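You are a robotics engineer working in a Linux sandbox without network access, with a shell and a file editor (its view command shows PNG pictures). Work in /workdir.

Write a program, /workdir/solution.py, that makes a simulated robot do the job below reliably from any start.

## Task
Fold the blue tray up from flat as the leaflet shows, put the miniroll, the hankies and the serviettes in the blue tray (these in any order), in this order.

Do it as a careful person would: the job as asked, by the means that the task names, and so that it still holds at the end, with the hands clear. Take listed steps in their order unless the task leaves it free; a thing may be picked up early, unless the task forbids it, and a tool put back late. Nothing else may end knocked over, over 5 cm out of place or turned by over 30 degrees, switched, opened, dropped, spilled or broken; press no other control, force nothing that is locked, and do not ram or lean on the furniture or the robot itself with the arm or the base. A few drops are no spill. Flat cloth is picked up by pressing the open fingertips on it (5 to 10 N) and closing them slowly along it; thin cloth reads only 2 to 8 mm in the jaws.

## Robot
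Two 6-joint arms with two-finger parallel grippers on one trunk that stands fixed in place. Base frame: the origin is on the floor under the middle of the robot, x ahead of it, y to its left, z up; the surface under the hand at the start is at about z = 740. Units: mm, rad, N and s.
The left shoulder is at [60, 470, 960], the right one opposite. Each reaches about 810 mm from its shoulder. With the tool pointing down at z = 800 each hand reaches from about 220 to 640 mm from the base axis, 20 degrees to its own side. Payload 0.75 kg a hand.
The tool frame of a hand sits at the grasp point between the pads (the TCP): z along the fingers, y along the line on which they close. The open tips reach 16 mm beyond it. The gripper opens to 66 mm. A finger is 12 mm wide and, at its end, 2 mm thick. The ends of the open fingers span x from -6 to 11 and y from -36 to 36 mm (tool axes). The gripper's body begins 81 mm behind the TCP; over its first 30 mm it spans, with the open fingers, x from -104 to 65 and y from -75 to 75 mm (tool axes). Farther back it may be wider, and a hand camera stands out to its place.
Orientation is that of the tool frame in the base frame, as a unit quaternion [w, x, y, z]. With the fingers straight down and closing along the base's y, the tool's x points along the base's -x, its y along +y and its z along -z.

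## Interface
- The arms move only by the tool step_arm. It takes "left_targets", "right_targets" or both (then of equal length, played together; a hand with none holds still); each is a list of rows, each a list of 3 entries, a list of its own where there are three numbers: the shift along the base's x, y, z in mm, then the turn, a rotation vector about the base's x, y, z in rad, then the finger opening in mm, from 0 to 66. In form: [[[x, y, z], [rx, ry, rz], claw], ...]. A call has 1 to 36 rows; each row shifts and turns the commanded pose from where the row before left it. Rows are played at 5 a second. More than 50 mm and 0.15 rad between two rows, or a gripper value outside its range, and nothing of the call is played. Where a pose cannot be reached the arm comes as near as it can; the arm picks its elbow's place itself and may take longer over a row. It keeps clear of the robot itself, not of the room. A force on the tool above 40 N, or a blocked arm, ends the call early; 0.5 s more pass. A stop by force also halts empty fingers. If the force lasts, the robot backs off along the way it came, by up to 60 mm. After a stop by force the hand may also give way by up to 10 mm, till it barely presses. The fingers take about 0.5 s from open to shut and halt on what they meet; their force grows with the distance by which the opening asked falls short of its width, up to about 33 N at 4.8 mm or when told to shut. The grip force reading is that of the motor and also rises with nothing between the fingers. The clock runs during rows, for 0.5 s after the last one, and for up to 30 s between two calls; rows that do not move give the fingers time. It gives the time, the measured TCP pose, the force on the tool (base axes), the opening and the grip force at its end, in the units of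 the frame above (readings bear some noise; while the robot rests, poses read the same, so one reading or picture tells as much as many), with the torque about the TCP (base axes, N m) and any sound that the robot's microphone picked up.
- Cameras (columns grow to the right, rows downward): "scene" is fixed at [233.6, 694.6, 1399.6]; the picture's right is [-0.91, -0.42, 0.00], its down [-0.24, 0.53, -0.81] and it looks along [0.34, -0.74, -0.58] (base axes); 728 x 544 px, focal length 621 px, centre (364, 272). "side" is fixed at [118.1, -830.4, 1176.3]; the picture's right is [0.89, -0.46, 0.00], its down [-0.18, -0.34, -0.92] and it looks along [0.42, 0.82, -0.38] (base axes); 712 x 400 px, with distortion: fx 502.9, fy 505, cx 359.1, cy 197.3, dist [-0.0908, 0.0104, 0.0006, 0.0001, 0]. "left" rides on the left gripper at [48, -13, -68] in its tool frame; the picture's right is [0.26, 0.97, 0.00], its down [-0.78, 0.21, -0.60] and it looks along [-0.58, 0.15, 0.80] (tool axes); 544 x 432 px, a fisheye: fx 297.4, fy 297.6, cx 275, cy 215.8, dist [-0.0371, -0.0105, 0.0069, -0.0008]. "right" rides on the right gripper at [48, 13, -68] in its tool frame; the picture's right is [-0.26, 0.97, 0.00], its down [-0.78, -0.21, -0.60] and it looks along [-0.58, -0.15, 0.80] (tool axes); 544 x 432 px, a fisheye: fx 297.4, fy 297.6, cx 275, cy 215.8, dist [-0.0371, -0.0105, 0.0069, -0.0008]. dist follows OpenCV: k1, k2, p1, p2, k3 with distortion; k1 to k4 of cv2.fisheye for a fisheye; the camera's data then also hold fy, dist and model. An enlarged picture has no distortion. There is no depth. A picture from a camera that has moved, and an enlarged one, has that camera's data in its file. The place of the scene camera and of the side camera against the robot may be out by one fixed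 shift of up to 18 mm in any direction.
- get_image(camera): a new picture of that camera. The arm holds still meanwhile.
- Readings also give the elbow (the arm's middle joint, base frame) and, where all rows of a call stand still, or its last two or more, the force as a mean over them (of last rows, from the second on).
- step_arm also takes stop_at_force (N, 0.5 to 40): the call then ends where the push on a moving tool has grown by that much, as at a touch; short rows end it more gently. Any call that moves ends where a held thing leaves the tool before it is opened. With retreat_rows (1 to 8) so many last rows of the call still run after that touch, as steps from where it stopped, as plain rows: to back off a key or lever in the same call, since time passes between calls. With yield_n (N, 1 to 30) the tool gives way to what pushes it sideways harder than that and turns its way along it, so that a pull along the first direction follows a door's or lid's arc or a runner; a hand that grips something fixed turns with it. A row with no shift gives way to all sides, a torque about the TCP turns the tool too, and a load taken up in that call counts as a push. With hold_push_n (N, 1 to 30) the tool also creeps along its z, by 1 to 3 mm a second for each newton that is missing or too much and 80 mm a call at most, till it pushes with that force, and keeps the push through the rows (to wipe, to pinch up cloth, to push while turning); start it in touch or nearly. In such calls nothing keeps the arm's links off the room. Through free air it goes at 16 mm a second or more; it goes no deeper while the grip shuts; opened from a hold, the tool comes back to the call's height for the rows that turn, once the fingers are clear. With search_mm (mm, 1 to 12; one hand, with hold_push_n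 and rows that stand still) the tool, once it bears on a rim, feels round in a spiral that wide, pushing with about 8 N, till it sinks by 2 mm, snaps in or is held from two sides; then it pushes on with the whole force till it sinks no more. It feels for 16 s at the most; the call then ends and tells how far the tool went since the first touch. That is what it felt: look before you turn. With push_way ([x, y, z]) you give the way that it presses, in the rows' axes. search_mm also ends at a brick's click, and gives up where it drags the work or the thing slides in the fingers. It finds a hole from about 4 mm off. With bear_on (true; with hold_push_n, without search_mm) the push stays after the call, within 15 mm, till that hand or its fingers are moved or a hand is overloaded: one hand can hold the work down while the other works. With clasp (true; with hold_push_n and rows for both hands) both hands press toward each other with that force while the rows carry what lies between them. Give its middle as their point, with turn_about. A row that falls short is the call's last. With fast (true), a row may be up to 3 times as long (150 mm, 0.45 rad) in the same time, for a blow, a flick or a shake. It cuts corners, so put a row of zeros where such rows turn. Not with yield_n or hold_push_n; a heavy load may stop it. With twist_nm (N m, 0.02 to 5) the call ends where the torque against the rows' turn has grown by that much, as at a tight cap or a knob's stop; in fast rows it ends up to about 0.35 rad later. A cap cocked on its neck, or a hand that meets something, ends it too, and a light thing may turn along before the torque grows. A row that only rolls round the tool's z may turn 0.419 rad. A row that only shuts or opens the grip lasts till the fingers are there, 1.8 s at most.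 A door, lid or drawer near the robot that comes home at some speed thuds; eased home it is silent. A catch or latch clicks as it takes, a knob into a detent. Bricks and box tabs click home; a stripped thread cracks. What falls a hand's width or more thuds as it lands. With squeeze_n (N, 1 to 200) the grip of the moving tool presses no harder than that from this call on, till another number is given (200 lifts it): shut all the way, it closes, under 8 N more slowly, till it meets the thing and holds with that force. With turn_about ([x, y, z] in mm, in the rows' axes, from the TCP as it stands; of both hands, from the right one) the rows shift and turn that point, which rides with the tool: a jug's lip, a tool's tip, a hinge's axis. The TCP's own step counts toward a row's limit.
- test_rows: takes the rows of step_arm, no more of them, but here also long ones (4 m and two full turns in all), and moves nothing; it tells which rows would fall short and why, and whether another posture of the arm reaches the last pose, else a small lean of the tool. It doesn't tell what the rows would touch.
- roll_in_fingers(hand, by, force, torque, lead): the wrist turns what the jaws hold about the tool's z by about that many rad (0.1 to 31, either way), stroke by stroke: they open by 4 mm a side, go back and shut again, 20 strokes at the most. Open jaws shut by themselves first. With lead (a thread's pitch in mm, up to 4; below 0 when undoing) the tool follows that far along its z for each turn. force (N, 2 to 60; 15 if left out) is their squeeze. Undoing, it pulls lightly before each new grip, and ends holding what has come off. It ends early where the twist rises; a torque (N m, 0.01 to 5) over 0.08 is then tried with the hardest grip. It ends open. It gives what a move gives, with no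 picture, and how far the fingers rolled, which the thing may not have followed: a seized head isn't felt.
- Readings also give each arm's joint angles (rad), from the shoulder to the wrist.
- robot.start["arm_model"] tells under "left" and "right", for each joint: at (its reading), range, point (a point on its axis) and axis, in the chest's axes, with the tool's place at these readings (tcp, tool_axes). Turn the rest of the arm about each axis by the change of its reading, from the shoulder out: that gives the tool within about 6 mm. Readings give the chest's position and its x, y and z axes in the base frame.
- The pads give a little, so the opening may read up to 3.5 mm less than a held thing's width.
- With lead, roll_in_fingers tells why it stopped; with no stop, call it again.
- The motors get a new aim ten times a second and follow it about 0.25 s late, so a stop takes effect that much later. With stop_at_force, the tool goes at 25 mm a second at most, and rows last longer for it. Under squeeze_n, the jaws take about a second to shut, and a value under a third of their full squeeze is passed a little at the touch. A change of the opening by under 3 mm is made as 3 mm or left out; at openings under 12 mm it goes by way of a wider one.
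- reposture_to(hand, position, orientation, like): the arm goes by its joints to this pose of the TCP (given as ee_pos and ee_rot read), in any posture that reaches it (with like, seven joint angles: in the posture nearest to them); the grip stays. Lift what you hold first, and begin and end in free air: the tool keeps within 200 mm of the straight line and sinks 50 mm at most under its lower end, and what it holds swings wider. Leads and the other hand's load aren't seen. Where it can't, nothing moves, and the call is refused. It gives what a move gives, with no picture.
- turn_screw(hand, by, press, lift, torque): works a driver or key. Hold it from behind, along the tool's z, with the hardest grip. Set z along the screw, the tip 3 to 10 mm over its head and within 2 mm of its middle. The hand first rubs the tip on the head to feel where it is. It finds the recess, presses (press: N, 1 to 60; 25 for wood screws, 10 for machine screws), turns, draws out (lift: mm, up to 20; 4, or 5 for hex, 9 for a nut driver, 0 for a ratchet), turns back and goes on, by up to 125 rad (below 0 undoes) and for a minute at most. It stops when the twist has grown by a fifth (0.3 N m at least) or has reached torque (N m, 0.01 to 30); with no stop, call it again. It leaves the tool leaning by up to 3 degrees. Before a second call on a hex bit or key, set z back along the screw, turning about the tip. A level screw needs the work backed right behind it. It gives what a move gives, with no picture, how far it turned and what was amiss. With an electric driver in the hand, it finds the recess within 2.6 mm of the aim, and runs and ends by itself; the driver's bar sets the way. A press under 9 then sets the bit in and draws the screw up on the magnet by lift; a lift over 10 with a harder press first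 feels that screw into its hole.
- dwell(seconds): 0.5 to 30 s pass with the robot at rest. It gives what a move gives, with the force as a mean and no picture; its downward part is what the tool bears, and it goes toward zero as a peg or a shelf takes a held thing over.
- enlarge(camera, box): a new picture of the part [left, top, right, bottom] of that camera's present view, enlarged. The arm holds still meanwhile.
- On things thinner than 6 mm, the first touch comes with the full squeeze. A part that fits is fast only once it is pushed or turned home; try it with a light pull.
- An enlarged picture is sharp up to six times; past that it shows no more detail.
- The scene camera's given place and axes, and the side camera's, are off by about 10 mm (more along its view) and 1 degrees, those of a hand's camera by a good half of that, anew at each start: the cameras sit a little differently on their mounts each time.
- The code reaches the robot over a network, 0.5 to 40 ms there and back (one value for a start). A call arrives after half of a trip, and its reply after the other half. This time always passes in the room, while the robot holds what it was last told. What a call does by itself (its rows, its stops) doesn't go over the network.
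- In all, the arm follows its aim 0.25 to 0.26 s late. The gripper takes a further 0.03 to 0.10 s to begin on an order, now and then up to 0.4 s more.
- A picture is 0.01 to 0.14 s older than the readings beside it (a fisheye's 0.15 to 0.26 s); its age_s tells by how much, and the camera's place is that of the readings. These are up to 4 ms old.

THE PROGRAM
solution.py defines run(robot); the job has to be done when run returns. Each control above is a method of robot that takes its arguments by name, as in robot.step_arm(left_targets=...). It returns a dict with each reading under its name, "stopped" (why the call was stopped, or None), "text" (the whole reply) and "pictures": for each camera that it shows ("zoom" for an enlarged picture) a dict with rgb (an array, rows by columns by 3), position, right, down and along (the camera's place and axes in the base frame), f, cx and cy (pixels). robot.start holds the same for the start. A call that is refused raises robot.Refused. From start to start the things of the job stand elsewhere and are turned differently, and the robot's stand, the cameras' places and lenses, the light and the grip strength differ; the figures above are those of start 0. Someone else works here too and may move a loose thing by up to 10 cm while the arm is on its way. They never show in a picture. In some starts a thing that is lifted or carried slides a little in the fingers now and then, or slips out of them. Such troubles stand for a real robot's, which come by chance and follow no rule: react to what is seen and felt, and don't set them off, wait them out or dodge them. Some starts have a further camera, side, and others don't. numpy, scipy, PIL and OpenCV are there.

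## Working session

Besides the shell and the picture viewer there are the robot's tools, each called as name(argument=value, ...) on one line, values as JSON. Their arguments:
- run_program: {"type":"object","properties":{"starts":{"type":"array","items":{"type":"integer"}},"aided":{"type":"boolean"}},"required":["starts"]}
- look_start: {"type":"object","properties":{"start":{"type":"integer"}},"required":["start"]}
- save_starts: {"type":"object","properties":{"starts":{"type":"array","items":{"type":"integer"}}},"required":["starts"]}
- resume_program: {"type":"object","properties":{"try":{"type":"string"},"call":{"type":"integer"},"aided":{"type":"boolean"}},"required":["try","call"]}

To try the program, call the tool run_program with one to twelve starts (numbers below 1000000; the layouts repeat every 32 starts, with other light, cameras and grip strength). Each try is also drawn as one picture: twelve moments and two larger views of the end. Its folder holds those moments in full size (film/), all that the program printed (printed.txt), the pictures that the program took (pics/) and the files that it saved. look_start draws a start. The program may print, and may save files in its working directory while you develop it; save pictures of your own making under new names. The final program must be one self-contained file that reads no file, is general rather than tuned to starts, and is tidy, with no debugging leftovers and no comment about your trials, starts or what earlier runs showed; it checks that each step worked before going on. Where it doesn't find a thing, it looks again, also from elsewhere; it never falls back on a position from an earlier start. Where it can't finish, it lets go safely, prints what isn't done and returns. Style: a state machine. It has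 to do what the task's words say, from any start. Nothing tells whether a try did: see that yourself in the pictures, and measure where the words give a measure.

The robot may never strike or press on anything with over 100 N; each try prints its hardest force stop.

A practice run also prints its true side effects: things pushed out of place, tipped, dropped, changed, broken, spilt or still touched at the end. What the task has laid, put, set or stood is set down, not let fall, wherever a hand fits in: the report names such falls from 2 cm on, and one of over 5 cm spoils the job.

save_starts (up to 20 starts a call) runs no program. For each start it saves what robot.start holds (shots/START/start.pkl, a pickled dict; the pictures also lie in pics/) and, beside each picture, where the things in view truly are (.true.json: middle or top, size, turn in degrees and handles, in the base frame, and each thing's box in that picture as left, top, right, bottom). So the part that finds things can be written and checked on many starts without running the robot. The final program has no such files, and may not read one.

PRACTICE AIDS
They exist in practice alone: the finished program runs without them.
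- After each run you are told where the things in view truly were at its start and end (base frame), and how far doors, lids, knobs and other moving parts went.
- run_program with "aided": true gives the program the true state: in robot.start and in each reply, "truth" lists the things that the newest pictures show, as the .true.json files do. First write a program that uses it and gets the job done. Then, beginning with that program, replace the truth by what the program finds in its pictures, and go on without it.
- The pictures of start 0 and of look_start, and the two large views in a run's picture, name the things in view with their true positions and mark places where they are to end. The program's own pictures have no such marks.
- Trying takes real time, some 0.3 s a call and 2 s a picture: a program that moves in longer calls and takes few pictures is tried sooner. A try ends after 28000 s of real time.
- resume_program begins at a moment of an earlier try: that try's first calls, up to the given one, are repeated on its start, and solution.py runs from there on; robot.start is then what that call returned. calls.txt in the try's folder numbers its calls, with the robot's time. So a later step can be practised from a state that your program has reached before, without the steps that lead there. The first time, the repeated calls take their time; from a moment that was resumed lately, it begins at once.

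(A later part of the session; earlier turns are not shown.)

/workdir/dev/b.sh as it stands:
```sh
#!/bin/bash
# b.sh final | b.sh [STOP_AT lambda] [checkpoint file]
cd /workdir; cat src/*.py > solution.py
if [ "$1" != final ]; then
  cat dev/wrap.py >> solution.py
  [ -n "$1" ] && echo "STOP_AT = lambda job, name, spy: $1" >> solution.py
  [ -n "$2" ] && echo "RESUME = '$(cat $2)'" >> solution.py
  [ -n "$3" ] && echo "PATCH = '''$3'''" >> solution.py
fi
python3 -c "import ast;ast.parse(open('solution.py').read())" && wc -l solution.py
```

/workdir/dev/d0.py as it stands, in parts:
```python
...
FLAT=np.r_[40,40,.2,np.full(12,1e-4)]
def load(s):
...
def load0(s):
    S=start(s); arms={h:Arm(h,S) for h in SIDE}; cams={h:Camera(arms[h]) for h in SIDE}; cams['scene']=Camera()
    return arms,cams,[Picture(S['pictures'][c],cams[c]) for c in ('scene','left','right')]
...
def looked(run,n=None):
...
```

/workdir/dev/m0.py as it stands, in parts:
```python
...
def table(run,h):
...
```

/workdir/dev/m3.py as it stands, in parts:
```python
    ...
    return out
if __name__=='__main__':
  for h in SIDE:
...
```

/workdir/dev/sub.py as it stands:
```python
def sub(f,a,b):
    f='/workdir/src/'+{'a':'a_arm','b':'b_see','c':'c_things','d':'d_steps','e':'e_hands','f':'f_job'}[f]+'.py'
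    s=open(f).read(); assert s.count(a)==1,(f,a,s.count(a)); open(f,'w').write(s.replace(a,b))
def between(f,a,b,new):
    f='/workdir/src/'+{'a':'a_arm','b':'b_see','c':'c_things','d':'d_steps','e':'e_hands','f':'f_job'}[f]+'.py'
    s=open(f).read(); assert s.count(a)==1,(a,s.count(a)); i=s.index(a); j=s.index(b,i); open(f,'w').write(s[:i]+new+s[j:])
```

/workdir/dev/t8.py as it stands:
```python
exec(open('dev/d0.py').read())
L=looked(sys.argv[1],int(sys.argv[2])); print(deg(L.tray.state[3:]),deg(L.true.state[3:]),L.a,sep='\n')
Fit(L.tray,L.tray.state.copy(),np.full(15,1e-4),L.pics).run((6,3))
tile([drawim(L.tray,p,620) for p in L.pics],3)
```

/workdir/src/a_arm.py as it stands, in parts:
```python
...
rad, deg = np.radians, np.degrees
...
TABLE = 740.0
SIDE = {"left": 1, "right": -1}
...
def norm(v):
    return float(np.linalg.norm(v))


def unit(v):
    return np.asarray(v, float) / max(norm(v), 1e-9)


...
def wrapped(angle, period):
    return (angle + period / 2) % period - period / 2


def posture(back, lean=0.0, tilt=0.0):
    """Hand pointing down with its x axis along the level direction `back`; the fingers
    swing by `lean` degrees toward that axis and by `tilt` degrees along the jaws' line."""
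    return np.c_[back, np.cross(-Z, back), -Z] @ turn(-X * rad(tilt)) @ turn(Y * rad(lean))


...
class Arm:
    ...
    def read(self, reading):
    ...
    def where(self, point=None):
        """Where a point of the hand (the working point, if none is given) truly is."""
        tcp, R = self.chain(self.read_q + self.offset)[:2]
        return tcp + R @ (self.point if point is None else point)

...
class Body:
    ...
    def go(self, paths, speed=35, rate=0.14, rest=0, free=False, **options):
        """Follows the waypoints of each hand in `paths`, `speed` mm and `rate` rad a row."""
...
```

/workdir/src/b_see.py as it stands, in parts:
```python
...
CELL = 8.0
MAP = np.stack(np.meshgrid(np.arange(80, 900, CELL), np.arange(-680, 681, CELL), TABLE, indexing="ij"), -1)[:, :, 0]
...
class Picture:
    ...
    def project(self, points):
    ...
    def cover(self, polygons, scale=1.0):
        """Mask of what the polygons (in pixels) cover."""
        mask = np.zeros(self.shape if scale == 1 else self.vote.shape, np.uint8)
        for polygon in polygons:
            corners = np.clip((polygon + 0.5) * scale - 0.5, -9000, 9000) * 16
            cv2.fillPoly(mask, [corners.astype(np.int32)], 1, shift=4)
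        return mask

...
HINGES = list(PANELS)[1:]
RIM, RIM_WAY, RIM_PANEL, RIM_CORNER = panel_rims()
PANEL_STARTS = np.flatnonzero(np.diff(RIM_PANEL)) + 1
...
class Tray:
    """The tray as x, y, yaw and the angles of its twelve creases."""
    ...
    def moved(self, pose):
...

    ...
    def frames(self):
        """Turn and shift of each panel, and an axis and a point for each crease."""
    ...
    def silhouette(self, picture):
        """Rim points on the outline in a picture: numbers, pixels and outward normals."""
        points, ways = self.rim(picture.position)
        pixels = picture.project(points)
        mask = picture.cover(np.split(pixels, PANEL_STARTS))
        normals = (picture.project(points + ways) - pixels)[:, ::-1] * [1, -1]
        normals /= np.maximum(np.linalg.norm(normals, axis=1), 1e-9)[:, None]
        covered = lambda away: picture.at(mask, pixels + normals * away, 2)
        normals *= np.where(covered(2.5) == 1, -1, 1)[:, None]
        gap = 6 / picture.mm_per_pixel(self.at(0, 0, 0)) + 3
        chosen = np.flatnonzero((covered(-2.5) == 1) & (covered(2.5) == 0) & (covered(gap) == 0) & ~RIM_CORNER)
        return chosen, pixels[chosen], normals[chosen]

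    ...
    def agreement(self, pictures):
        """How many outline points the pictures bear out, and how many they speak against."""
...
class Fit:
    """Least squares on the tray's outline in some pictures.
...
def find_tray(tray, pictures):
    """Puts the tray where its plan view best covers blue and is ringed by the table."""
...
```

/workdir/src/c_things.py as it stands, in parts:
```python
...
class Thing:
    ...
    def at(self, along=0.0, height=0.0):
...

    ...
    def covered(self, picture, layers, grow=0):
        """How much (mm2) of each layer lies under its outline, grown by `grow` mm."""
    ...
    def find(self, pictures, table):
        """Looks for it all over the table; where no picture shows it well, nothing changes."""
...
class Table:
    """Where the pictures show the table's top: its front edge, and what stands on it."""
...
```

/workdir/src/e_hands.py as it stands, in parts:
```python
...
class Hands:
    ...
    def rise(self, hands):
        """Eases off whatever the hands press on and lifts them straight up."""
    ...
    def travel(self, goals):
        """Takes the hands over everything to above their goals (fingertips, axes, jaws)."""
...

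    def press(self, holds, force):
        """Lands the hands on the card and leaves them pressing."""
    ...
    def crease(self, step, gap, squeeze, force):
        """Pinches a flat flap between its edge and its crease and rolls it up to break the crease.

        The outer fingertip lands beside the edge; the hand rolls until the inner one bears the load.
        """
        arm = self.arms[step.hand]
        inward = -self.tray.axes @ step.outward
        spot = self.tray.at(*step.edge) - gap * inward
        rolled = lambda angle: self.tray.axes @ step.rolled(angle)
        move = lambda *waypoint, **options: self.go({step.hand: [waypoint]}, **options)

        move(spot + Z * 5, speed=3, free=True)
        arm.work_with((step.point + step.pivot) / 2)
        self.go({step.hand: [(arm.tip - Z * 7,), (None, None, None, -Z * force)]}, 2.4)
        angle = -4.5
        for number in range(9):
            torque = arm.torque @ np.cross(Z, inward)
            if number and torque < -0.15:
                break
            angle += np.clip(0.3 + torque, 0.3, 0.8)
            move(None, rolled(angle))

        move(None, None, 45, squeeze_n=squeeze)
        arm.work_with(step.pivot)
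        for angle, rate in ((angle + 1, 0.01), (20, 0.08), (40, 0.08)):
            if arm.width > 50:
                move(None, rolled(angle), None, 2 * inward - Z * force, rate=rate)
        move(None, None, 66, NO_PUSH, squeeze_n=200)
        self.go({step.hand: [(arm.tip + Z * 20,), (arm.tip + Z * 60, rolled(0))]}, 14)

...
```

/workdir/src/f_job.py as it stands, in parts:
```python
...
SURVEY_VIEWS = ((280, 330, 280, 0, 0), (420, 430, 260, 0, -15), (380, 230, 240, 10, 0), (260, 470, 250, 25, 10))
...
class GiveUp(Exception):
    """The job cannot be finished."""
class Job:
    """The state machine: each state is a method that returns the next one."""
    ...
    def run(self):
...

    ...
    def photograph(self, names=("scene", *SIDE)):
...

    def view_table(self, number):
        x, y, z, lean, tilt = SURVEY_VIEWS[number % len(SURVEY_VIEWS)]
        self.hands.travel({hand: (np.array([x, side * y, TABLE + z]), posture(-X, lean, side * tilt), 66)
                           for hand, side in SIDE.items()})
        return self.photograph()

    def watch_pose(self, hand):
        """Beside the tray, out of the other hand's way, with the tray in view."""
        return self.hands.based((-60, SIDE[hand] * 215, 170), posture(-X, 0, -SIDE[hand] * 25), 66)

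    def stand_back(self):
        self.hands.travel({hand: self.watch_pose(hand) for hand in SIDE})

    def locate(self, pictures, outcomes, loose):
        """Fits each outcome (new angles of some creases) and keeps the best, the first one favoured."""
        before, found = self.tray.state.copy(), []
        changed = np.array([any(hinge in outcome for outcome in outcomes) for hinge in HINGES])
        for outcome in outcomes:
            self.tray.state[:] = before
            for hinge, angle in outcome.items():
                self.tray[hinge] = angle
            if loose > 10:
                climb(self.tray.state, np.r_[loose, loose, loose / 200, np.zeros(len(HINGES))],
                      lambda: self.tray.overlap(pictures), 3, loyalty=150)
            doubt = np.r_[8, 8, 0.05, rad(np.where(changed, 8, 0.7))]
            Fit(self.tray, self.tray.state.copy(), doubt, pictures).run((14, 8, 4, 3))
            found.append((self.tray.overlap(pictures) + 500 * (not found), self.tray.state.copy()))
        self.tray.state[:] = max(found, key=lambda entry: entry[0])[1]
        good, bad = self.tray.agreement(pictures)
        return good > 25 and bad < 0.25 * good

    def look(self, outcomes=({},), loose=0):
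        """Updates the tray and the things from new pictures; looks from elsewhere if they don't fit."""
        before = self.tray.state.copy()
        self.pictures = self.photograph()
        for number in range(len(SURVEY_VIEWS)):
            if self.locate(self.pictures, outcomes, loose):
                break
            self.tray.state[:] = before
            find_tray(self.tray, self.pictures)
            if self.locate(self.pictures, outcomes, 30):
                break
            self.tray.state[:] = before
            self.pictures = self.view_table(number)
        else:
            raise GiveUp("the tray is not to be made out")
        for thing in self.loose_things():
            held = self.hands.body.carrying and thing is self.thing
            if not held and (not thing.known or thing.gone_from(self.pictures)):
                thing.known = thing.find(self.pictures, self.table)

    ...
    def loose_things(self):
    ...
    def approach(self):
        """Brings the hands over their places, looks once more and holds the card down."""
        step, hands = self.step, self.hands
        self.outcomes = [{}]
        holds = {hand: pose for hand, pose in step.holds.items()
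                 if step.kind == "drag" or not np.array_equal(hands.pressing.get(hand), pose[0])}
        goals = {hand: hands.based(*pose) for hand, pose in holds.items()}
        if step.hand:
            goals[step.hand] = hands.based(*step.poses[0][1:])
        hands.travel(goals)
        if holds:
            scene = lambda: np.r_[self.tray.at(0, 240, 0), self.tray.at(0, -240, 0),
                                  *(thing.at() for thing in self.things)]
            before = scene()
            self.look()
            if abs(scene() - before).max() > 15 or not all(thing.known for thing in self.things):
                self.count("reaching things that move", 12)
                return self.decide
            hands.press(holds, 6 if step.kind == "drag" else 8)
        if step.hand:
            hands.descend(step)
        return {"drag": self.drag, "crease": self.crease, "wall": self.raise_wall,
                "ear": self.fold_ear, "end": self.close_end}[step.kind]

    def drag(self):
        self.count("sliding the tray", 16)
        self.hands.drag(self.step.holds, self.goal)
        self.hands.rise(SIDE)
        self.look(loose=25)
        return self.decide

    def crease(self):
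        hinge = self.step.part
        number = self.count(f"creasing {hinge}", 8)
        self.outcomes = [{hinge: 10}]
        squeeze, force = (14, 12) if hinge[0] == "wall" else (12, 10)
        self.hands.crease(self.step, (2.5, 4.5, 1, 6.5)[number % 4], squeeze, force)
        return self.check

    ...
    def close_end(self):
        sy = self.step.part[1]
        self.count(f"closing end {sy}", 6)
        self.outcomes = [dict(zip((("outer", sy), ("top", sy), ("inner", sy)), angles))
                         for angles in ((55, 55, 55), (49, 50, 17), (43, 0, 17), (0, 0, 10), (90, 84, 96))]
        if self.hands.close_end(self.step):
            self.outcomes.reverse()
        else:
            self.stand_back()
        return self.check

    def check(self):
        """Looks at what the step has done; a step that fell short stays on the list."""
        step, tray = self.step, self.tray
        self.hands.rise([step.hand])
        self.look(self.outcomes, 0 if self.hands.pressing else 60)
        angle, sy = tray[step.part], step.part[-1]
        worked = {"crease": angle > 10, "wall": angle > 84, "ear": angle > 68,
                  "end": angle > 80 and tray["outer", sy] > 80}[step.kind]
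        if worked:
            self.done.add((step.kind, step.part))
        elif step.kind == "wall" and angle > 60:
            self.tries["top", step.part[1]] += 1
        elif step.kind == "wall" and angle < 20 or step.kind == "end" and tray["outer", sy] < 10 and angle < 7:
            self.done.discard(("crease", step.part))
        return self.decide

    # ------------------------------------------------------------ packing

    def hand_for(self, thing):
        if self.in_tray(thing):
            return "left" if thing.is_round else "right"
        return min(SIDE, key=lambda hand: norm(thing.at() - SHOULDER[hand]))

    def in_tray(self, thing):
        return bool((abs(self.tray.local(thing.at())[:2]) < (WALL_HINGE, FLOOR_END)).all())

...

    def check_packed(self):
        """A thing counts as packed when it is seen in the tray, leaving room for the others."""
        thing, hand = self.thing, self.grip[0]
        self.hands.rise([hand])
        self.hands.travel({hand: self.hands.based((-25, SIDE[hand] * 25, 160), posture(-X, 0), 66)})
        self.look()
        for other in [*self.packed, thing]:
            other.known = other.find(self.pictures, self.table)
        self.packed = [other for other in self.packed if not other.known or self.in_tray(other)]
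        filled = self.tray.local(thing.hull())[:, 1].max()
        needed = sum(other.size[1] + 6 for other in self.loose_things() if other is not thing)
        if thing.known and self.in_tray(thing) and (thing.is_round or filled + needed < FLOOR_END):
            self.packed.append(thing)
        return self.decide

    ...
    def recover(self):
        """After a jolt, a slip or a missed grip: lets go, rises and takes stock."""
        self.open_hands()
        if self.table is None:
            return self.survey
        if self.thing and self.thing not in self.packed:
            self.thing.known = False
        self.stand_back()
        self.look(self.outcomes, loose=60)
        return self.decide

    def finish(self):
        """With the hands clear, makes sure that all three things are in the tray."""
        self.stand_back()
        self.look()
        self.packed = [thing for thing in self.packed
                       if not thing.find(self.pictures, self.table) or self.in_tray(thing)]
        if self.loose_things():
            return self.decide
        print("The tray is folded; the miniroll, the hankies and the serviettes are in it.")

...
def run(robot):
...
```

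```bash
cd /workdir; sed -i 's/glob.glob(f.runs\/{run}\*/glob.glob(f'"'"'runs\/{run}*/' dev/d0.py; python3 dev/t8.py 054_start38 302
```

```text
[ 92.0 -25.0 -26.1  89.1 -23.6 -28.4   1.5   0.1  13.6   0.9   0.3  14.8]
[ 89.3 -25.6 -25.6  89.9 -22.5 -22.5   0.0   0.8  15.0   0.0   0.6  15.6]
([{('wall', 1): 90, ('ear', 1, -1): -25, ('ear', 1, 1): -25}, {('wall', 1): 75, ('ear', 1, -1): -5, ('ear', 1, 1): -5}, {('wall', 1): 50, ('ear', 1, -1): -2.2845769199728774, ('ear', 1, 1): -3.6168951035217867}, {('wall', 1): 28, ('ear', 1, -1): -2.2845769199728774, ('ear', 1, 1): -3.6168951035217867}, {('wall', 1): 8, ('ear', 1, -1): -2.2845769199728774, ('ear', 1, 1): -3.6168951035217867}], 0)
```

View /workdir/my/a.png

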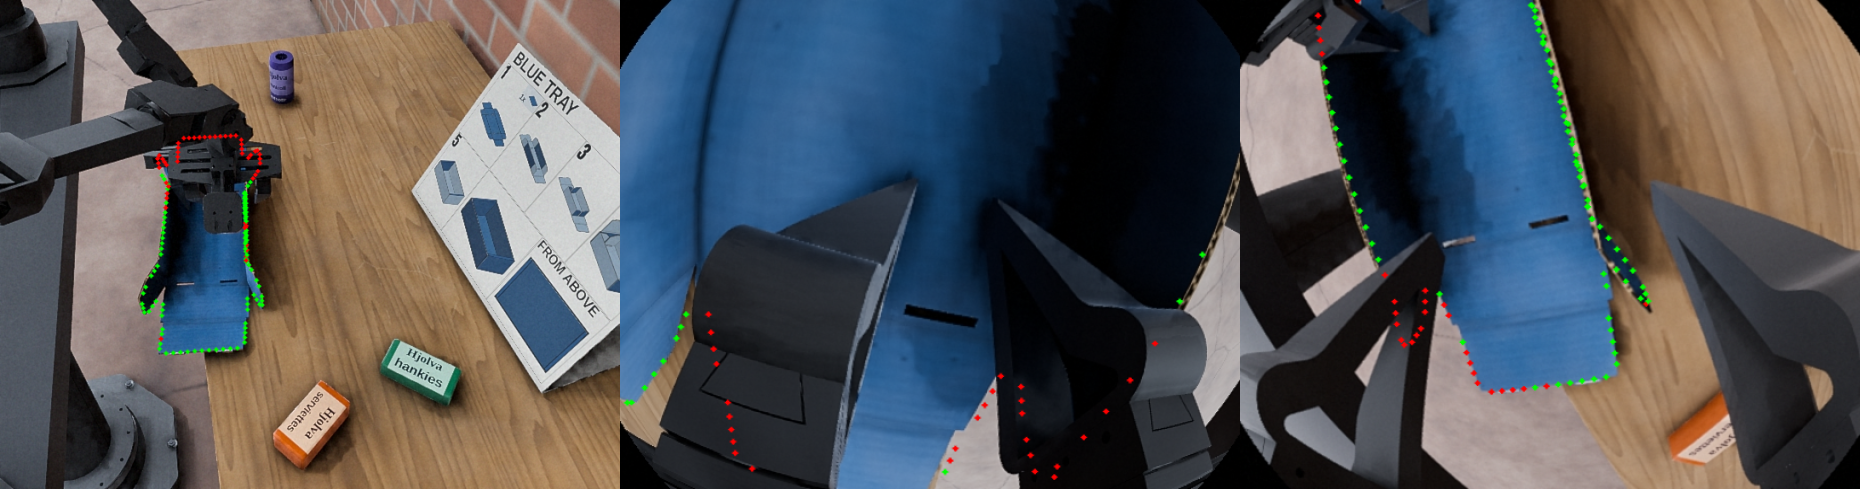

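```bash
cd /workdir; cat > dev/t10.py <<'E'
exec(open('dev/d0.py').read())
def chain(run):
    job=Job.__new__(Job); job.tray=Tray(); last=None; E=[]
    for f in sorted(glob.glob(f'runs/{run}*/look_*.pkl')):
        L=looked(f)
        if last is None: job.tray.state[:]=L.before
        elif abs(L.before[:3]-last[:3]).max()>1e-6: job.tray.state[:3]=L.before[:3]
        last=L.tray.state
        outcomes=L.a[0] if L.a else ({},); loose=L.a[1] if len(L.a)>1 else L.k.get('loose',0)
        if 'FIX' in globals(): outcomes=FIX(outcomes)
        ok=job.locate(L.pics,outcomes,loose); s=job.tray.state; t=L.true.state.copy()
        if 'blue tray inside' in L.T:
            d=np.array(L.T['blue tray inside'].get('top',L.T['blue tray inside'].get('centre')))[:2]-t[:2]
            if d[0]<0: t[3:]=[L.true.state[3+HINGES.index((h[0],*[-x for x in h[1:]]))] for h in HINGES]
        e=np.r_[s[:2]-t[:2],wrapped(deg(s[2]-t[2]),180)]; E.append(e)
        if V: print(f[-7:-4],ok,e,np.round(deg(s[3:]-t[3:])).astype(int),[tuple(map(int,job.tray.agreement([p]))) for p in L.pics])
    E=np.array(E); print(run,'mean',E.mean(0),'sd',E.std(0),'max',abs(E-np.median(E[:5],0)).max(0))
V=len(sys.argv)>2
if __name__=='__main__':
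    for r in sys.argv[1].split(','): chain(r)
E
time python3 dev/t10.py 053,054_start38,052
python3 - <<'E'
exec(open('dev/sub.py').read())
sub('b','''        """Rim points on the outline in a picture: numbers, pixels and outward normals."""
        points, ways = self.rim(picture.position)
        pixels = picture.project(points)
        mask = picture.cover(np.split(pixels, PANEL_STARTS))
''','''        """Rim points on the outline in a picture: numbers, pixels and outward normals.

        Panels seen edge-on show their brown rim instead of a blue face, and are left out.
        """
        points, ways = self.rim(picture.position)
        pixels = picture.project(points)
        polygons = np.split(pixels, PANEL_STARTS)
        mask = picture.cover(polygons)
        edge_on = [abs(unit(rim.mean(0) - picture.position) @ R[:, 2]) < 0.14
                   for rim, R in zip(np.split(points, PANEL_STARTS), self.frames()[0])]
''')
sub('b','''        chosen = np.flatnonzero((covered(-2.5) == 1) & (covered(2.5) == 0) & (covered(gap) == 0) & ~RIM_CORNER)
''','''        unclear = cv2.dilate(picture.cover(itertools.compress(polygons, edge_on)), np.ones((2 * int(gap),) * 2))
        chosen = np.flatnonzero((covered(-2.5) == 1) & (covered(2.5) == 0) & (covered(gap) == 0)
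                                & (picture.at(unclear, pixels) == 0) & ~RIM_CORNER)
''')
E
time python3 dev/t10.py 053,054_start38,052;  python3 dev/t10.py 054_start38 v | tail -28
```

```text
053 mean [ 0.4  0.6  0.5] sd [ 1.1  0.3  0.8] max [ 2.8  0.7  1.4]
054_start38 mean [ 2.4  0.3  1.0] sd [ 2.1  0.8  0.7] max [ 6.0  2.5  2.9]
052 mean [-2.8 11.0  0.3] sd [  7.0  18.6   0.8] max [ 23.8  50.7   1.6]
053 mean [ 0.2  0.4 -0.3] sd [ 0.5  0.4  0.2] max [ 1.1  0.7  0.6]
054_start38 mean [ 3.7 -0.2  0.4] sd [ 0.7  0.7  0.4] max [ 2.5  2.8  0.9]
052 mean [-1.9 11.0 -0.4] sd [  3.7  18.6   1.4] max [ 10.9  56.5   5.5]
271 True [ 3.8 -0.0  0.6] [ 0  1  1 -3  1  3  2  0 -1  1  0 -1] [(78, 0), (22, 3), (27, 0)]
275 True [ 4.4  0.3  0.4] [ 0  1  1 -3  1  2  2 -1 -1  1  0 -1] [(53, 0), (28, 1), (29, 0)]
289 True [ 3.3  0.6  0.6] [ 1  1  1 -1 -3 -3  2 -1 -1  1  0 -1] [(31, 0), (2, 3), (13, 0)]
302 True [ 4.1  0.3  0.2] [ 0  1  0 -3  1  1  2 -1 -1  1  0 -1] [(44, 1), (6, 1), (15, 0)]
307 True [ 3.3  0.0  0.4] [ 1  1  0 -2  1  2  2 -1 -1  1  0 -1] [(60, 4), (26, 0), (30, 0)]
320 True [ 3.0 -0.2  0.5] [ 1 -3  0 -2  0  2  2 -1 -2  1  0 -1] [(40, 3), (2, 13), (41, 0)]
332 True [ 3.2 -0.5  0.9] [ 1 -3  0  0 -1  2  2 -1 -1  1  0 -1] [(38, 0), (0, 10), (33, 0)]
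337 True [ 3.6 -0.1  0.7] [ 1 -3  0  0 -1  2  2 -1 -1  1  0 -1] [(43, 0), (25, 5), (34, 0)]
355 True [ 3.3 -1.2  0.9] [ 1 -3 -1 -1 -1  2  3 -1 -1  1  0 -1] [(56, 0), (60, 0), (46, 0)]
359 True [ 3.7 -0.7  0.8] [ 0 -2 -1 -1 -1  2  3 -1 -2  1  0 -1] [(40, 0), (23, 3), (31, 0)]
372 True [ 3.9 -1.4 -0.1] [ 0 -2 -1  0 -1 -1  3 -1 -1  1  0 -1] [(38, 1), (35, 0), (0, 0)]
398 True [ 3.6 -2.8  0.6] [-1 -2  0 -1 -1  0  3 -1 -1 -5  0 -1] [(31, 0), (18, 0), (0, 0)]
403 True [ 4.8 -1.4  0.4] [ 0 -2  0  0 -1  0  3 -1 -2 -5  0 -1] [(31, 2), (20, 0), (41, 0)]
430 True [ 3.6 -0.4  0.1] [ 0  0  0 -1  0  0 -1  1  0 -5  0 -1] [(17, 0), (2, 1), (10, 0)]
435 True [ 3.2 -0.0  0.5] [ 1  0  0 -1  0  0 -1  1  0 -4  0 -1] [(13, 0), (24, 0), (29, 0)]
444 True [ 2.3  0.2 -0.2] [ 1  0  0 -1  0  0 -1  1  0 -3  0 -1] [(33, 1), (79, 0), (76, 6)]
448 True [ 2.3  0.2 -0.2] [ 2  0  0 -1  0  0 -1  1  0 -3  0 -1] [(16, 0), (24, 0), (27, 0)]
457 True [ 2.2  0.5 -0.5] [ 2  0  0 -1  0  0 -1  1  0 -3  0 -1] [(27, 0), (84, 0), (74, 5)]
461 True [ 1.6  0.4 -0.0] [ 2  0  0 -1  0  0 -1  1  0 -3  0 -1] [(17, 0), (22, 0), (30, 0)]
470 True [ 2.7  0.2  0.2] [ 1  0  0 -1  0  0 -2  1  0 -3  0 -1] [(35, 0), (85, 0), (74, 6)]
482 True [ 2.1  0.4  0.6] [ 1  0  0  0  0  0 -2  1  0 -3  0 -1] [(28, 0), (83, 0), (9, 0)]
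491 True [ 3.5 -0.2  0.7] [ 1  0  0 -1  0  0 -2  0  0 -3  0 -1] [(29, 0), (74, 0), (33, 0)]
503 True [ 3.5 -0.5  0.4] [ 1  0  0 -1  0  0 -2  0  0 -2  0 -1] [(19, 0), (76, 0), (0, 0)]
512 True [ 3.0  0.5 -0.6] [ 2  0  0 -1  0  0 -2  0  0 -2  0 -1] [(31, 0), (83, 0), (32, 0)]
524 True [ 2.6  0.6  0.3] [ 1  0  0 -1  0  0 -2  0  0 -3  0 -1] [(28, 0), (19, 0), (36, 2)]
533 True [ 4.3  0.4  0.3] [ 1  0  0 -1  0  0 -2  0  0 -2  0 -1] [(15, 0), (32, 0), (45, 2)]
557 True [ 2.7  0.7 -0.0] [ 1  0  0  0  0  0 -2  0  0 -2  0 -1] [(31, 0), (86, 0), (39, 2)]
054_start38 mean [ 3.7 -0.2  0.4] sd [ 0.7  0.7  0.4] max [ 2.5  2.8  0.9]
real	0m15.559s
user	0m14.614s
sys	0m0.482s

real	0m14.087s
user	0m13.919s
sys	0m0.276s
```

```bash
cd /workdir; python3 - <<'E'
exec(open('dev/sub.py').read())
between('e','    def drag(self','    def crease','''    def drag(self, holds, goal, force):
        """Slides the tray to `goal` under the fingertips and notes where they got it.

        The hand with the longer way presses harder, so that the other one does not pin the card.
        """
        change = goal - self.tray.state[:3]
        count = int((norm(change[:2]) + 140 * abs(change[2])) / 7) + 1
        stages = [self.tray.moved(goal - change * part / count) for part in range(count)][::-1]
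        ways = {hand: stages[-1].at(*tip) - self.tray.at(*tip) for hand, (tip, *_) in holds.items()}
        push = lambda way: (0.6 * unit(way) - Z) * force * (0.45 + 0.55 * norm(way) / max(*map(norm, ways.values()), 1))
        paths = {}
        for hand, (tip, R, _) in holds.items():
            spot = np.r_[tip[:2], self.arms[hand].where()[2] - TABLE - 1]
            paths[hand] = ([(self.tray.at(*spot), None, None, push(ways[hand]))]
                           + [(tray.at(*spot), tray.axes @ R) for tray in stages])
        self.go(paths)
        left, right = (self.arms[hand].where() for hand in SIDE)
        self.tray.state[2] = np.arctan2((right - left)[0], (left - right)[1])
        middle = self.tray.at(*np.mean([tip for tip, *_ in holds.values()], 0))
        self.tray.state[:2] += ((left + right) / 2 - middle)[:2]

''')
sub('e','''        for angle, rate in ((angle + 1, 0.01), (20, 0.08), (40, 0.08)):
            if arm.width > 50:
                move(None, rolled(angle), None, 2 * inward - Z * force, rate=rate)
''','''        for angle, rate, share in ((angle + 1, 0.01, 1), (20, 0.08, 1), (40, 0.08, 0.65)):
            force -= max(norm(arm.force) - 27, 0) / 2
            if arm.width > 50:
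                move(None, rolled(angle), None, 2 * inward - Z * force * share, rate=rate)
''')
sub('f','hands.press(holds, 6 if step.kind == "drag" else 8)','hands.press(holds, 2 if step.kind == "drag" else 8)')
sub('f','''        self.count("sliding the tray", 16)
        self.hands.drag(self.step.holds, self.goal)
''','''        self.count("sliding the tray", 16)
        try:
            self.hands.drag(self.step.holds, self.goal, 5.5 * 0.75 ** min(self.tries["stiff"], 3))
        except Jolt:
            self.tries["stiff"] += 1
            raise
''')
between('f','    def view_table','    def watch_pose','''    def empty_hands(self):
        return [hand for hand in SIDE if not (self.hands.body.carrying and hand == self.grip[0])]

    def view_table(self, number):
        x, y, z, lean, tilt = SURVEY_VIEWS[number % len(SURVEY_VIEWS)]
        self.hands.travel({hand: (np.array([x, SIDE[hand] * y, TABLE + z]), posture(-X, lean, SIDE[hand] * tilt), 66)
                           for hand in self.empty_hands()})
        return self.photograph()

''')
sub('f','self.hands.travel({hand: self.watch_pose(hand) for hand in SIDE})','self.hands.travel({hand: self.watch_pose(hand) for hand in self.empty_hands()})')
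between('f','''        before = self.tray.state.copy()
        self.pictures = self.photograph()''','''        for thing in self.loose_things():
            held''','''        self.pictures = self.photograph()
        for number in range(len(SURVEY_VIEWS) + 1):
            if self.locate(self.pictures, outcomes, loose) or self.locate_anew(self.pictures, outcomes):
                break
            self.pictures, loose = self.view_table(number - 1) if number else self.view_tray(), 60
        else:
            raise GiveUp("the tray is not to be made out")
''')
sub('f','''    def stand_back(self):
        self.hands.travel({hand: self.watch_pose(hand) for hand in self.empty_hands()})
''','''    def stand_back(self):
        self.hands.travel({hand: self.watch_pose(hand) for hand in self.empty_hands()})

    def view_tray(self):
        self.stand_back()
        return self.photograph()
''')
sub('f','''        good, bad = self.tray.agreement(pictures)
        return good > 25 and bad < 0.25 * good
''','''        good, bad = self.tray.agreement(pictures)
        if good > 20 and bad < 0.3 * good:
            return True
        self.tray.state[:] = before
        return False

    def locate_anew(self, pictures, outcomes):
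        """Looks for the tray all over the table."""
        before = self.tray.state.copy()
        find_tray(self.tray, pictures)
        if self.locate(pictures, outcomes, 30) and self.tray.agreement(pictures)[0] > 45:
            return True
        self.tray.state[:] = before
        return False
''')
sub('f','''            self.look()
            if abs(scene()''','''            pressing = len(hands.pressing)
            self.look()
            if len(hands.pressing) < pressing or abs(scene()''')
sub('f','''            pressing = len(hands.pressing)
            self.look()
            if len(hands.pressing) < pressing or abs(scene()''','''            self.look()
            if abs(scene()''')
sub('f','''            hands.press(holds, 6''' if 0 else '''            hands.press(holds, 2 if''','''            if any(norm(self.arms[hand].tip[:2] - tip[:2]) > 80 for hand, (tip, *_) in goals.items()):
                hands.travel(goals)
            hands.press(holds, 2 if''')
between('f','    def check(self)','    # ------------------------------------------------------------ packing','''    def check(self):
        self.hands.rise([self.step.hand])
        self.look(self.outcomes, 0 if self.hands.pressing else 60)
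        return self.judge

    def judge(self):
        """Tells from the angles seen whether the step worked; one that fell short stays on the list."""
        step, tray = self.step, self.tray
        self.outcomes = [{}]
        angle, sy = tray[step.part], step.part[-1]
        worked = {"crease": angle > 10, "wall": angle > 84, "ear": angle > 68,
                  "end": angle > 80 and tray["outer", sy] > 80}[step.kind]
        if worked:
            self.done.add((step.kind, step.part))
        elif step.kind == "wall" and angle > 60:
            self.tries["top", step.part[1]] += 1
        elif step.kind == "wall" and angle < 20 or step.kind == "end" and tray["outer", sy] < 10 and angle < 7:
            self.done.discard(("crease", step.part))
        if worked and step.kind == "end":
            for hinge in HINGES:
                if hinge[0] == "wall" or hinge[-1] == sy:
                    tray[hinge] = {"top": 82, "inner": 98}.get(hinge[0], 89.5)
        return self.decide

''')
sub('f','(90, 84, 96))]','(90, 82, 98))]')
sub('f','''        self.look(self.outcomes, loose=60)
        return self.decide''','''        self.look(self.outcomes, loose=60)
        return self.judge if self.outcomes[0] else self.decide''')
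sub('f','''        for other in [*self.packed, thing]:
            other.known = other.find(self.pictures, self.table)
        self.packed = [other for other in self.packed if not other.known or self.in_tray(other)]
''','''        self.recount()
        thing.known = thing.find(self.pictures, self.table)
''')
sub('f','''    def check_packed(self):''','''    def recount(self):
        """A packed thing that is seen outside the tray has to be packed again."""
        self.packed = [thing for thing in self.packed
                       if not thing.find(self.pictures, self.table) or self.in_tray(thing)]

    def check_packed(self):''')
sub('f','''        self.packed = [thing for thing in self.packed
                       if not thing.find(self.pictures, self.table) or self.in_tray(thing)]
        if self.loose_things():''','''        self.recount()
        if self.loose_things():''')
E
sed -n '/def look/,/def survey/p;/def approach/,/def drag/p' src/f_job.py; grep -o '"[a-z ]*": {"[a-z_]*"' /dev/null; grep edge runs/054_start38/log.txt; python3 -c "
import json;print([ (t['name'],t.get('centre') or t.get('top'),t.get('size')) for t in json.load(open('shots/6/pics/000_scene.true.json')) if 'tray ' not in t['name']])" 2>&1 | cut -c1-600
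```

```text
    def look(self, outcomes=({},), loose=0):
        """Updates the tray and the things from new pictures; looks from elsewhere if they don't fit."""
        self.pictures = self.photograph()
        for number in range(len(SURVEY_VIEWS) + 1):
            if self.locate(self.pictures, outcomes, loose) or self.locate_anew(self.pictures, outcomes):
                break
            self.pictures, loose = self.view_table(number - 1) if number else self.view_tray(), 60
        else:
            raise GiveUp("the tray is not to be made out")
        for thing in self.loose_things():
            held = self.hands.body.carrying and thing is self.thing
            if not held and (not thing.known or thing.gone_from(self.pictures)):
                thing.known = thing.find(self.pictures, self.table)

    def survey(self):
    def approach(self):
        """Brings the hands over their places, looks once more and holds the card down."""
        step, hands = self.step, self.hands
        self.outcomes = [{}]
        holds = {hand: pose for hand, pose in step.holds.items()
                 if step.kind == "drag" or not np.array_equal(hands.pressing.get(hand), pose[0])}
        goals = {hand: hands.based(*pose) for hand, pose in holds.items()}
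        if step.hand:
            goals[step.hand] = hands.based(*step.poses[0][1:])
        hands.travel(goals)
        if holds:
            scene = lambda: np.r_[self.tray.at(0, 240, 0), self.tray.at(0, -240, 0),
                                  *(thing.at() for thing in self.things)]
            before = scene()
            self.look()
            if abs(scene() - before).max() > 15 or not all(thing.known for thing in self.things):
                self.count("reaching things that move", 12)
                return self.decide
            if any(norm(self.arms[hand].tip[:2] - tip[:2]) > 80 for hand, (tip, *_) in goals.items()):
                hands.travel(goals)
            hands.press(holds, 2 if step.kind == "drag" else 8)
        if step.hand:
            hands.descend(step)
        return {"drag": self.drag, "crease": self.crease, "wall": self.raise_wall,
                "ear": self.fold_ear, "end": self.close_end}[step.kind]

    def drag(self):
  edge 328.0
Traceback (most recent call last):
  File "<string>", line 2, in <module>
    import json;print([ (t['name'],t.get('centre') or t.get('top'),t.get('size')) for t in json.load(open('shots/6/pics/000_scene.true.json')) if 'tray ' not in t['name']])
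                                                                                                                                                                 ~^^^^^^^^
TypeError: string indices must be integers, not 'str'
```

```bash
cd /workdir; cat > dev/t9.py <<'E'
exec(open('dev/d0.py').read())
L=looked('054_start38',302); p=L.pics[0]; im=p.data['rgb'].copy()
for x,c in ((328,(255,0,0)),(350,(0,255,0))):
    px=p.project(np.array([(x,y,TABLE) for y in range(-600,600,40)],float))
    for u in px: cv2.circle(im,tuple(u.astype(int)),2,c,-1)
cv2.imwrite('my/a.png',im[...,::-1]); print(L.tray.state[:3])
E
python3 dev/t9.py
```

```text
[394.4   2.3  -0.1]
```

View /workdir/my/a.png

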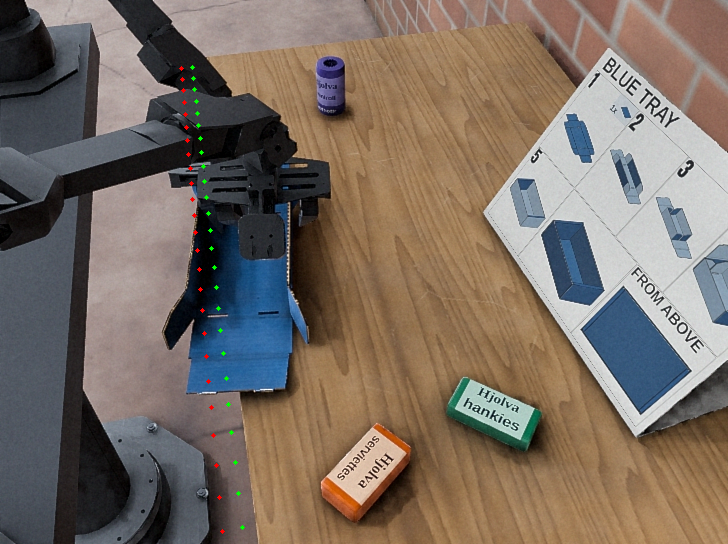

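```bash
cd /workdir; cat > dev/t9.py <<'E'
exec(open('dev/d0.py').read())
ims=[]
for s in (6,13,22,30,11,19):
    arms,cams,P=load(s); tray=Tray(); find_tray(tray,P[:6]); Fit(tray,tray.state.copy(),FLAT,P,True).run((40,30,20,12,6,3))
    o=[]
    for p in P:
        w=ndimage.binary_opening(ndimage.binary_closing(p.at(p.wood,p.project(MAP),False)),iterations=3)[:,abs(MAP[0,:,1])<400]
        if w.any(): o.append((int(p.position[0]),int(np.percentile(MAP[w.argmax(0),0,0][w.any(0)],20))))
    print(s,'tray',tray.state[:2],'edge',Table(P,tray).edge,sorted(o))
E
python3 dev/t9.py
```

```text
6 tray [489.6 -37.0] edge 352.0 [(188, 376), (234, 326), (244, 360), (382, 472), (385, 560), (403, 368), (418, 368), (423, 492), (427, 520), (434, 468), (439, 376), (439, 440), (444, 368), (444, 387), (451, 368), (477, 368), (481, 368), (482, 368), (482, 368)]
13 tray [490.5 -69.7] edge 256.0 [(130, 240), (229, 264), (247, 264), (374, 486), (393, 472), (399, 264), (411, 283), (420, 536), (428, 264), (433, 340), (435, 515), (437, 264), (442, 264), (448, 348), (451, 264), (473, 264), (475, 288), (484, 272), (490, 264)]
22 tray [ 450.4    0.0] edge 278.4 [(224, 240), (231, 232), (298, 324), (369, 312), (370, 448), (375, 464), (377, 326), (377, 456), (382, 472), (394, 328), (396, 360), (401, 336), (405, 344), (412, 107), (412, 312), (444, 312), (445, 318), (450, 312), (451, 312)]
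30 tray [ 345.5 -130.3] edge 208.0 [(-35, 208), (233, 224), (237, 216), (266, 208), (273, 360), (275, 216), (286, 344), (287, 280), (297, 224), (297, 324), (304, 264), (313, 216), (318, 208), (325, 208), (328, 208), (337, 216), (337, 238), (377, 448), (385, 456)]
11 tray [ 376.3 -129.6] edge 216.0 [(242, 217), (244, 224), (294, 336), (301, 224), (306, 216), (318, 420), (318, 440), (321, 300), (328, 376), (330, 232), (335, 280), (340, 224), (344, 224), (353, 216), (355, 216), (370, 224), (372, 299), (391, 492), (395, 472)]Traceback (most recent call last):
  File "/workdir/dev/t9.py", line 4, in <module>
    arms,cams,P=load(s); tray=Tray(); find_tray(tray,P[:6]); Fit(tray,tray.state.copy(),FLAT,P,True).run((40,30,20,12,6,3))
                ~~~~^^^
  File "<string>", line 7, in load
FileNotFoundError: [Errno 2] No such file or directory: 'runs/047_start19/cal.pkl'
```

```bash
cd /workdir; cat dev/t7.py; cat > dev/t9.py <<'E'
exec(open('dev/d0.py').read())
for s in range(32):
    arms,cams,P=load0(s); tray=Tray(); find_tray(tray,P); Fit(tray,tray.state.copy(),FLAT,P,True).run((40,30,20,12,6,3))
    o=[]
    for p in P:
        w=ndimage.binary_opening(ndimage.binary_closing(p.at(p.wood,p.project(MAP),False)),iterations=3)[:,abs(MAP[0,:,1])<500]
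        if w.any(): o.append((int(p.position[0]),*np.percentile(MAP[w.argmax(0),0,0][w.any(0)],(20,50)).astype(int).tolist()))
    print(s,np.round(tray.state[:3]*[1,1,57.3]),'old',round(Table(P,tray).edge),o)
E
python3 dev/t9.py
```

```text
exec(open('dev/d0.py').read())
def phases(t,th,done):
    P=[[[crease_step(('wall',sx),sy) for sy in (-1,1)] for sx in (-1,1) if t['wall',sx]<9]+[[crease_step(('inner',sy),sy)] for sy in (-1,1) if t['inner',sy]<9],
       [[wall_step(sx,sy,max(t['wall',sx],15),147) for sy in (-1,1)] for sx in (-1,1) if t['wall',sx]<84],
       [[ear_step(sx,sy,90,-28)] for sy in (-1,1) for sx in (-1,1) if t['ear',sx,sy]<78],
       [[end_step(sy,0,0,15)] for sy in (-1,1) if t['outer',sy]<80]]
    a=pack_step(th[0],-1,(-50,22)); b=pack_step(th[2],1,(60,)); a.poses+=b.poses
    return [p for p in P if p]+[[[a]]]
tot=[0,0]
for s in (map(int,sys.argv[1:]) if len(sys.argv)>1 else range(32)):
    st,edge,cl,ts=pickle.load(open(f'my/lay{s}.pkl','rb')); T=truth(s); t=Tray(); t.state=st.copy(); th=things()
    for k in th: k.state=np.r_[T[k.name]['centre'][:2],rad(T[k.name]['yaw'])]
    class tb: pass
    tb.edge=edge; tb.clutter=lambda th:[d for d in cl if abs(d[1])<280 and d[0]>edge+330]
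    o='%2d e%d (%d %d %d)'%(s,edge,*t.state[:2],deg(t.state[2])); t0=time.time()
    for it in range(30):
        R=Room(t,tb,th); P=phases(t,th,0); c=[(R.here(k).min(),k) for job in P[0] for k in job]; ok=[k for m,k in c if m>=0]
        if ok:
            k=ok[0]; o+=' '+k.kind[0]+(k.hand[0] if k.kind in('crease','wall') and k.part[0]=='wall' else '')
            if k.kind=='pack': break
            if k.kind=='crease': t[k.part]=15
            if k.kind=='wall':
                t[k.part]=90
                for sy in (-1,1): t['ear',k.part[1],sy]=-28
            if k.kind=='ear': t[k.part]=90
            if k.kind=='end':
                for n in ('outer','top','inner'): t[n,k.part[1]]=90
            continue
        pose,room,block=R.choose(P)
        if block:
            for b in block: o+=' PARK-'+b.name[:3]; b.state[1]=np.sign(b.state[1])*600; tot[1]+=1
            continue
        o+=' D(%d %d %d|%d)'%(*pose[:2],round(deg(pose[2])),room); tot[0]+=1
        if norm(t.state[:3]-pose)<1e-6: o+=' STUCK'; break
        t.state[:3]=pose
    print(o,'%.0fs'%(time.time()-t0),flush=True)
print(tot)
0 [423.0 -44.0  -2.0] old 256 [(231, 256, 272), (284, 256, 272), (317, 256, 288)]
1 [ 448.0   22.0    5.0] old 264 [(392, 264, 272), (280, 264, 264), (226, 264, 264)]
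2 [ 348.0 -113.0  -24.0] old 216 [(12, 208, 424), (304, 216, 260), (288, 224, 352)]
3 [ 440.0 -101.0   25.0] old 272 [(227, 272, 280), (299, 264, 272), (373, 336, 376)]
4 [435.0 -89.0   6.0] old 256 [(274, 256, 264), (236, 256, 256), (350, 264, 312)]
5 [430.0  58.0  -2.0] old 248 [(-41, 200, 248), (280, 264, 320), (323, 264, 292)]
6 [486.0 -42.0  -0.0] old 344 [(197, 328, 360), (293, 352, 360), (418, 360, 576)]
7 [464.0   1.0 -21.0] old 304 [(159, 320, 544), (238, 304, 312), (332, 312, 468)]
8 [ 427.0   23.0   10.0] old 248 [(-197, 240, 256), (230, 264, 264), (304, 264, 272)]
9 [405.0 -65.0   6.0] old 256 [(103, 224, 256), (297, 264, 264), (329, 272, 488)]
10 [425.0 -54.0  26.0] old 256 [(839, 256, 264), (231, 256, 256), (341, 256, 292)]
11 [ 368.0 -131.0    7.0] old 208 [(284, 208, 444), (238, 208, 272), (350, 328, 504)]
12 [429.0  22.0 -14.0] old 214 [(-51, 200, 224), (232, 216, 216), (376, 214, 304)]
13 [491.0 -69.0  -3.0] old 256 [(120, 248, 256), (302, 264, 272), (295, 272, 280)]
14 [345.0 -46.0 -15.0] old 208 [(345, 208, 232), (246, 208, 220), (341, 272, 436)]
15 [447.0 -57.0  33.0] old 216 [(811, 208, 208), (289, 216, 240), (363, 291, 328)]
16 [443.0 -24.0  22.0] old 264 [(336, 264, 272), (294, 264, 272), (316, 264, 276)]
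17 [431.0 -18.0 -15.0] old 206 [(779, 184, 184), (292, 168, 244), (350, 214, 352)]
18 [ 487.0 -103.0  -16.0] old 280 [(866, 272, 280), (300, 272, 280), (359, 296, 328)]
19 [ 420.0   27.0   45.0] old 184 [(187, 184, 200), (236, 184, 208), (264, 184, 244)]
20 [399.0 -44.0  15.0] old 216 [(393, 216, 224), (291, 216, 276), (306, 216, 256)]
21 [419.0 -24.0   8.0] old 264 [(134, 264, 288), (303, 272, 296), (286, 264, 268)]
22 [455.0   2.0 -15.0] old 304 [(302, 443, 496), (281, 280, 312), (350, 320, 320)]
23 [381.0  -1.0  11.0] old 216 [(301, 216, 216), (298, 216, 296), (269, 216, 348)]
24 [430.0 -10.0   2.0] old 264 [(306, 264, 264), (347, 264, 264), (310, 264, 264)]
25 [414.0 -20.0  13.0] old 264 [(866, 264, 272), (233, 264, 264), (331, 264, 264)]
26 [397.0 -53.0 -23.0] old 216 [(-192, 216, 216), (298, 208, 248), (358, 272, 396)]
27 [451.0 -69.0  22.0] old 216 [(198, 216, 216), (246, 216, 216), (415, 376, 456)]
28 [ 493.0   14.0    3.0] old 256 [(467, 256, 256), (233, 256, 256), (315, 256, 296)]
29 [402.0 -13.0 -26.0] old 184 [(656, 176, 176), (298, 176, 244), (291, 184, 256)]
30 [ 347.0 -135.0   23.0] old 208 [(-30, 208, 436), (299, 216, 332), (326, 318, 444)]
31 [ 495.0   17.0   12.0] old 312 [(124, 304, 312), (353, 320, 328), (303, 312, 312)]
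```

```bash
cd /workdir; python3 - <<'E'
exec(open('dev/sub.py').read())
between('c','''        for picture in [picture for picture in pictures if not picture.glaring]''','''        self.within =''','''        solid = lambda mask: ndimage.binary_opening(ndimage.binary_closing(mask), iterations=4)
        fronts = []
        for picture in [picture for picture in pictures if not picture.glaring] or pictures:
            wood = picture.at(picture.wood, picture.project(MAP), False)
            self.seen |= wood
            band = solid(wood)[:, abs(MAP[0, :, 1]) < 450]
            if band.any():
                fronts.append((np.percentile(MAP[band.argmax(0), 0, 0][band.any(0)], 20), picture.position[0]))
        self.seen = solid(self.seen)
        # A camera before the edge takes the table's front face for its top.
        self.edge = np.percentile([front for front, eye in fronts if front < eye] or [min(fronts)[0]], 30) - CELL / 2
''')
E
cat > dev/t9.py <<'E'
exec(open('dev/d0.py').read())
for s in (6,13,22,30,11):
    arms,cams,P=load(s); tray=Tray(); find_tray(tray,P[:6]); Fit(tray,tray.state.copy(),FLAT,P,True).run((40,30,20,12,6,3))
    print(s,'edge',Table(P,tray).edge)
E
python3 dev/t9.py; sed -i "s/tb.edge=edge;/edge={6:364,22:312,7:306,31:312}.get(s,edge); tb.edge=edge;/" dev/t7.py; python3 dev/t7.py 6 22 7 31
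```

```text
6 edge 364.0
13 edge 260.0
22 edge 308.0
30 edge 204.0
11 edge 212.0
 6 e364 (489 -37 0) c D(450 80 10|18) cl c PARK-min D(480 120 -20|7) cl D(430 80 0|13) wr wl e e e D(450 -40 -5|11) e e D(440 10 0|23) e D(450 -40 0|13) p 6s
22 e312 (450 0 -15) c c D(440 -10 -25|25) cr D(430 50 -20|9) cl wl wr e D(400 0 0|20) e e e e e p 3s
 7 e306 (463 1 -21) c D(410 40 -25|8) cl cr c wl wr e e D(400 0 5|32) e e e e p 2s
31 e312 (495 16 11) c D(410 10 15|27) cl c D(430 50 -20|9) cl wl wr e D(400 0 0|20) e e e e e p 3s
[14, 1]
```

```bash
cd /workdir
dev/b.sh "spy.t>800 or job.tries['recovering from a jolt or a slip']>3 or max([0]+[v for k,v in job.tries.items() if str(k)[:4] in ('crea','rais','fold','clos')])>3"
```

```text
1858 solution.py
```

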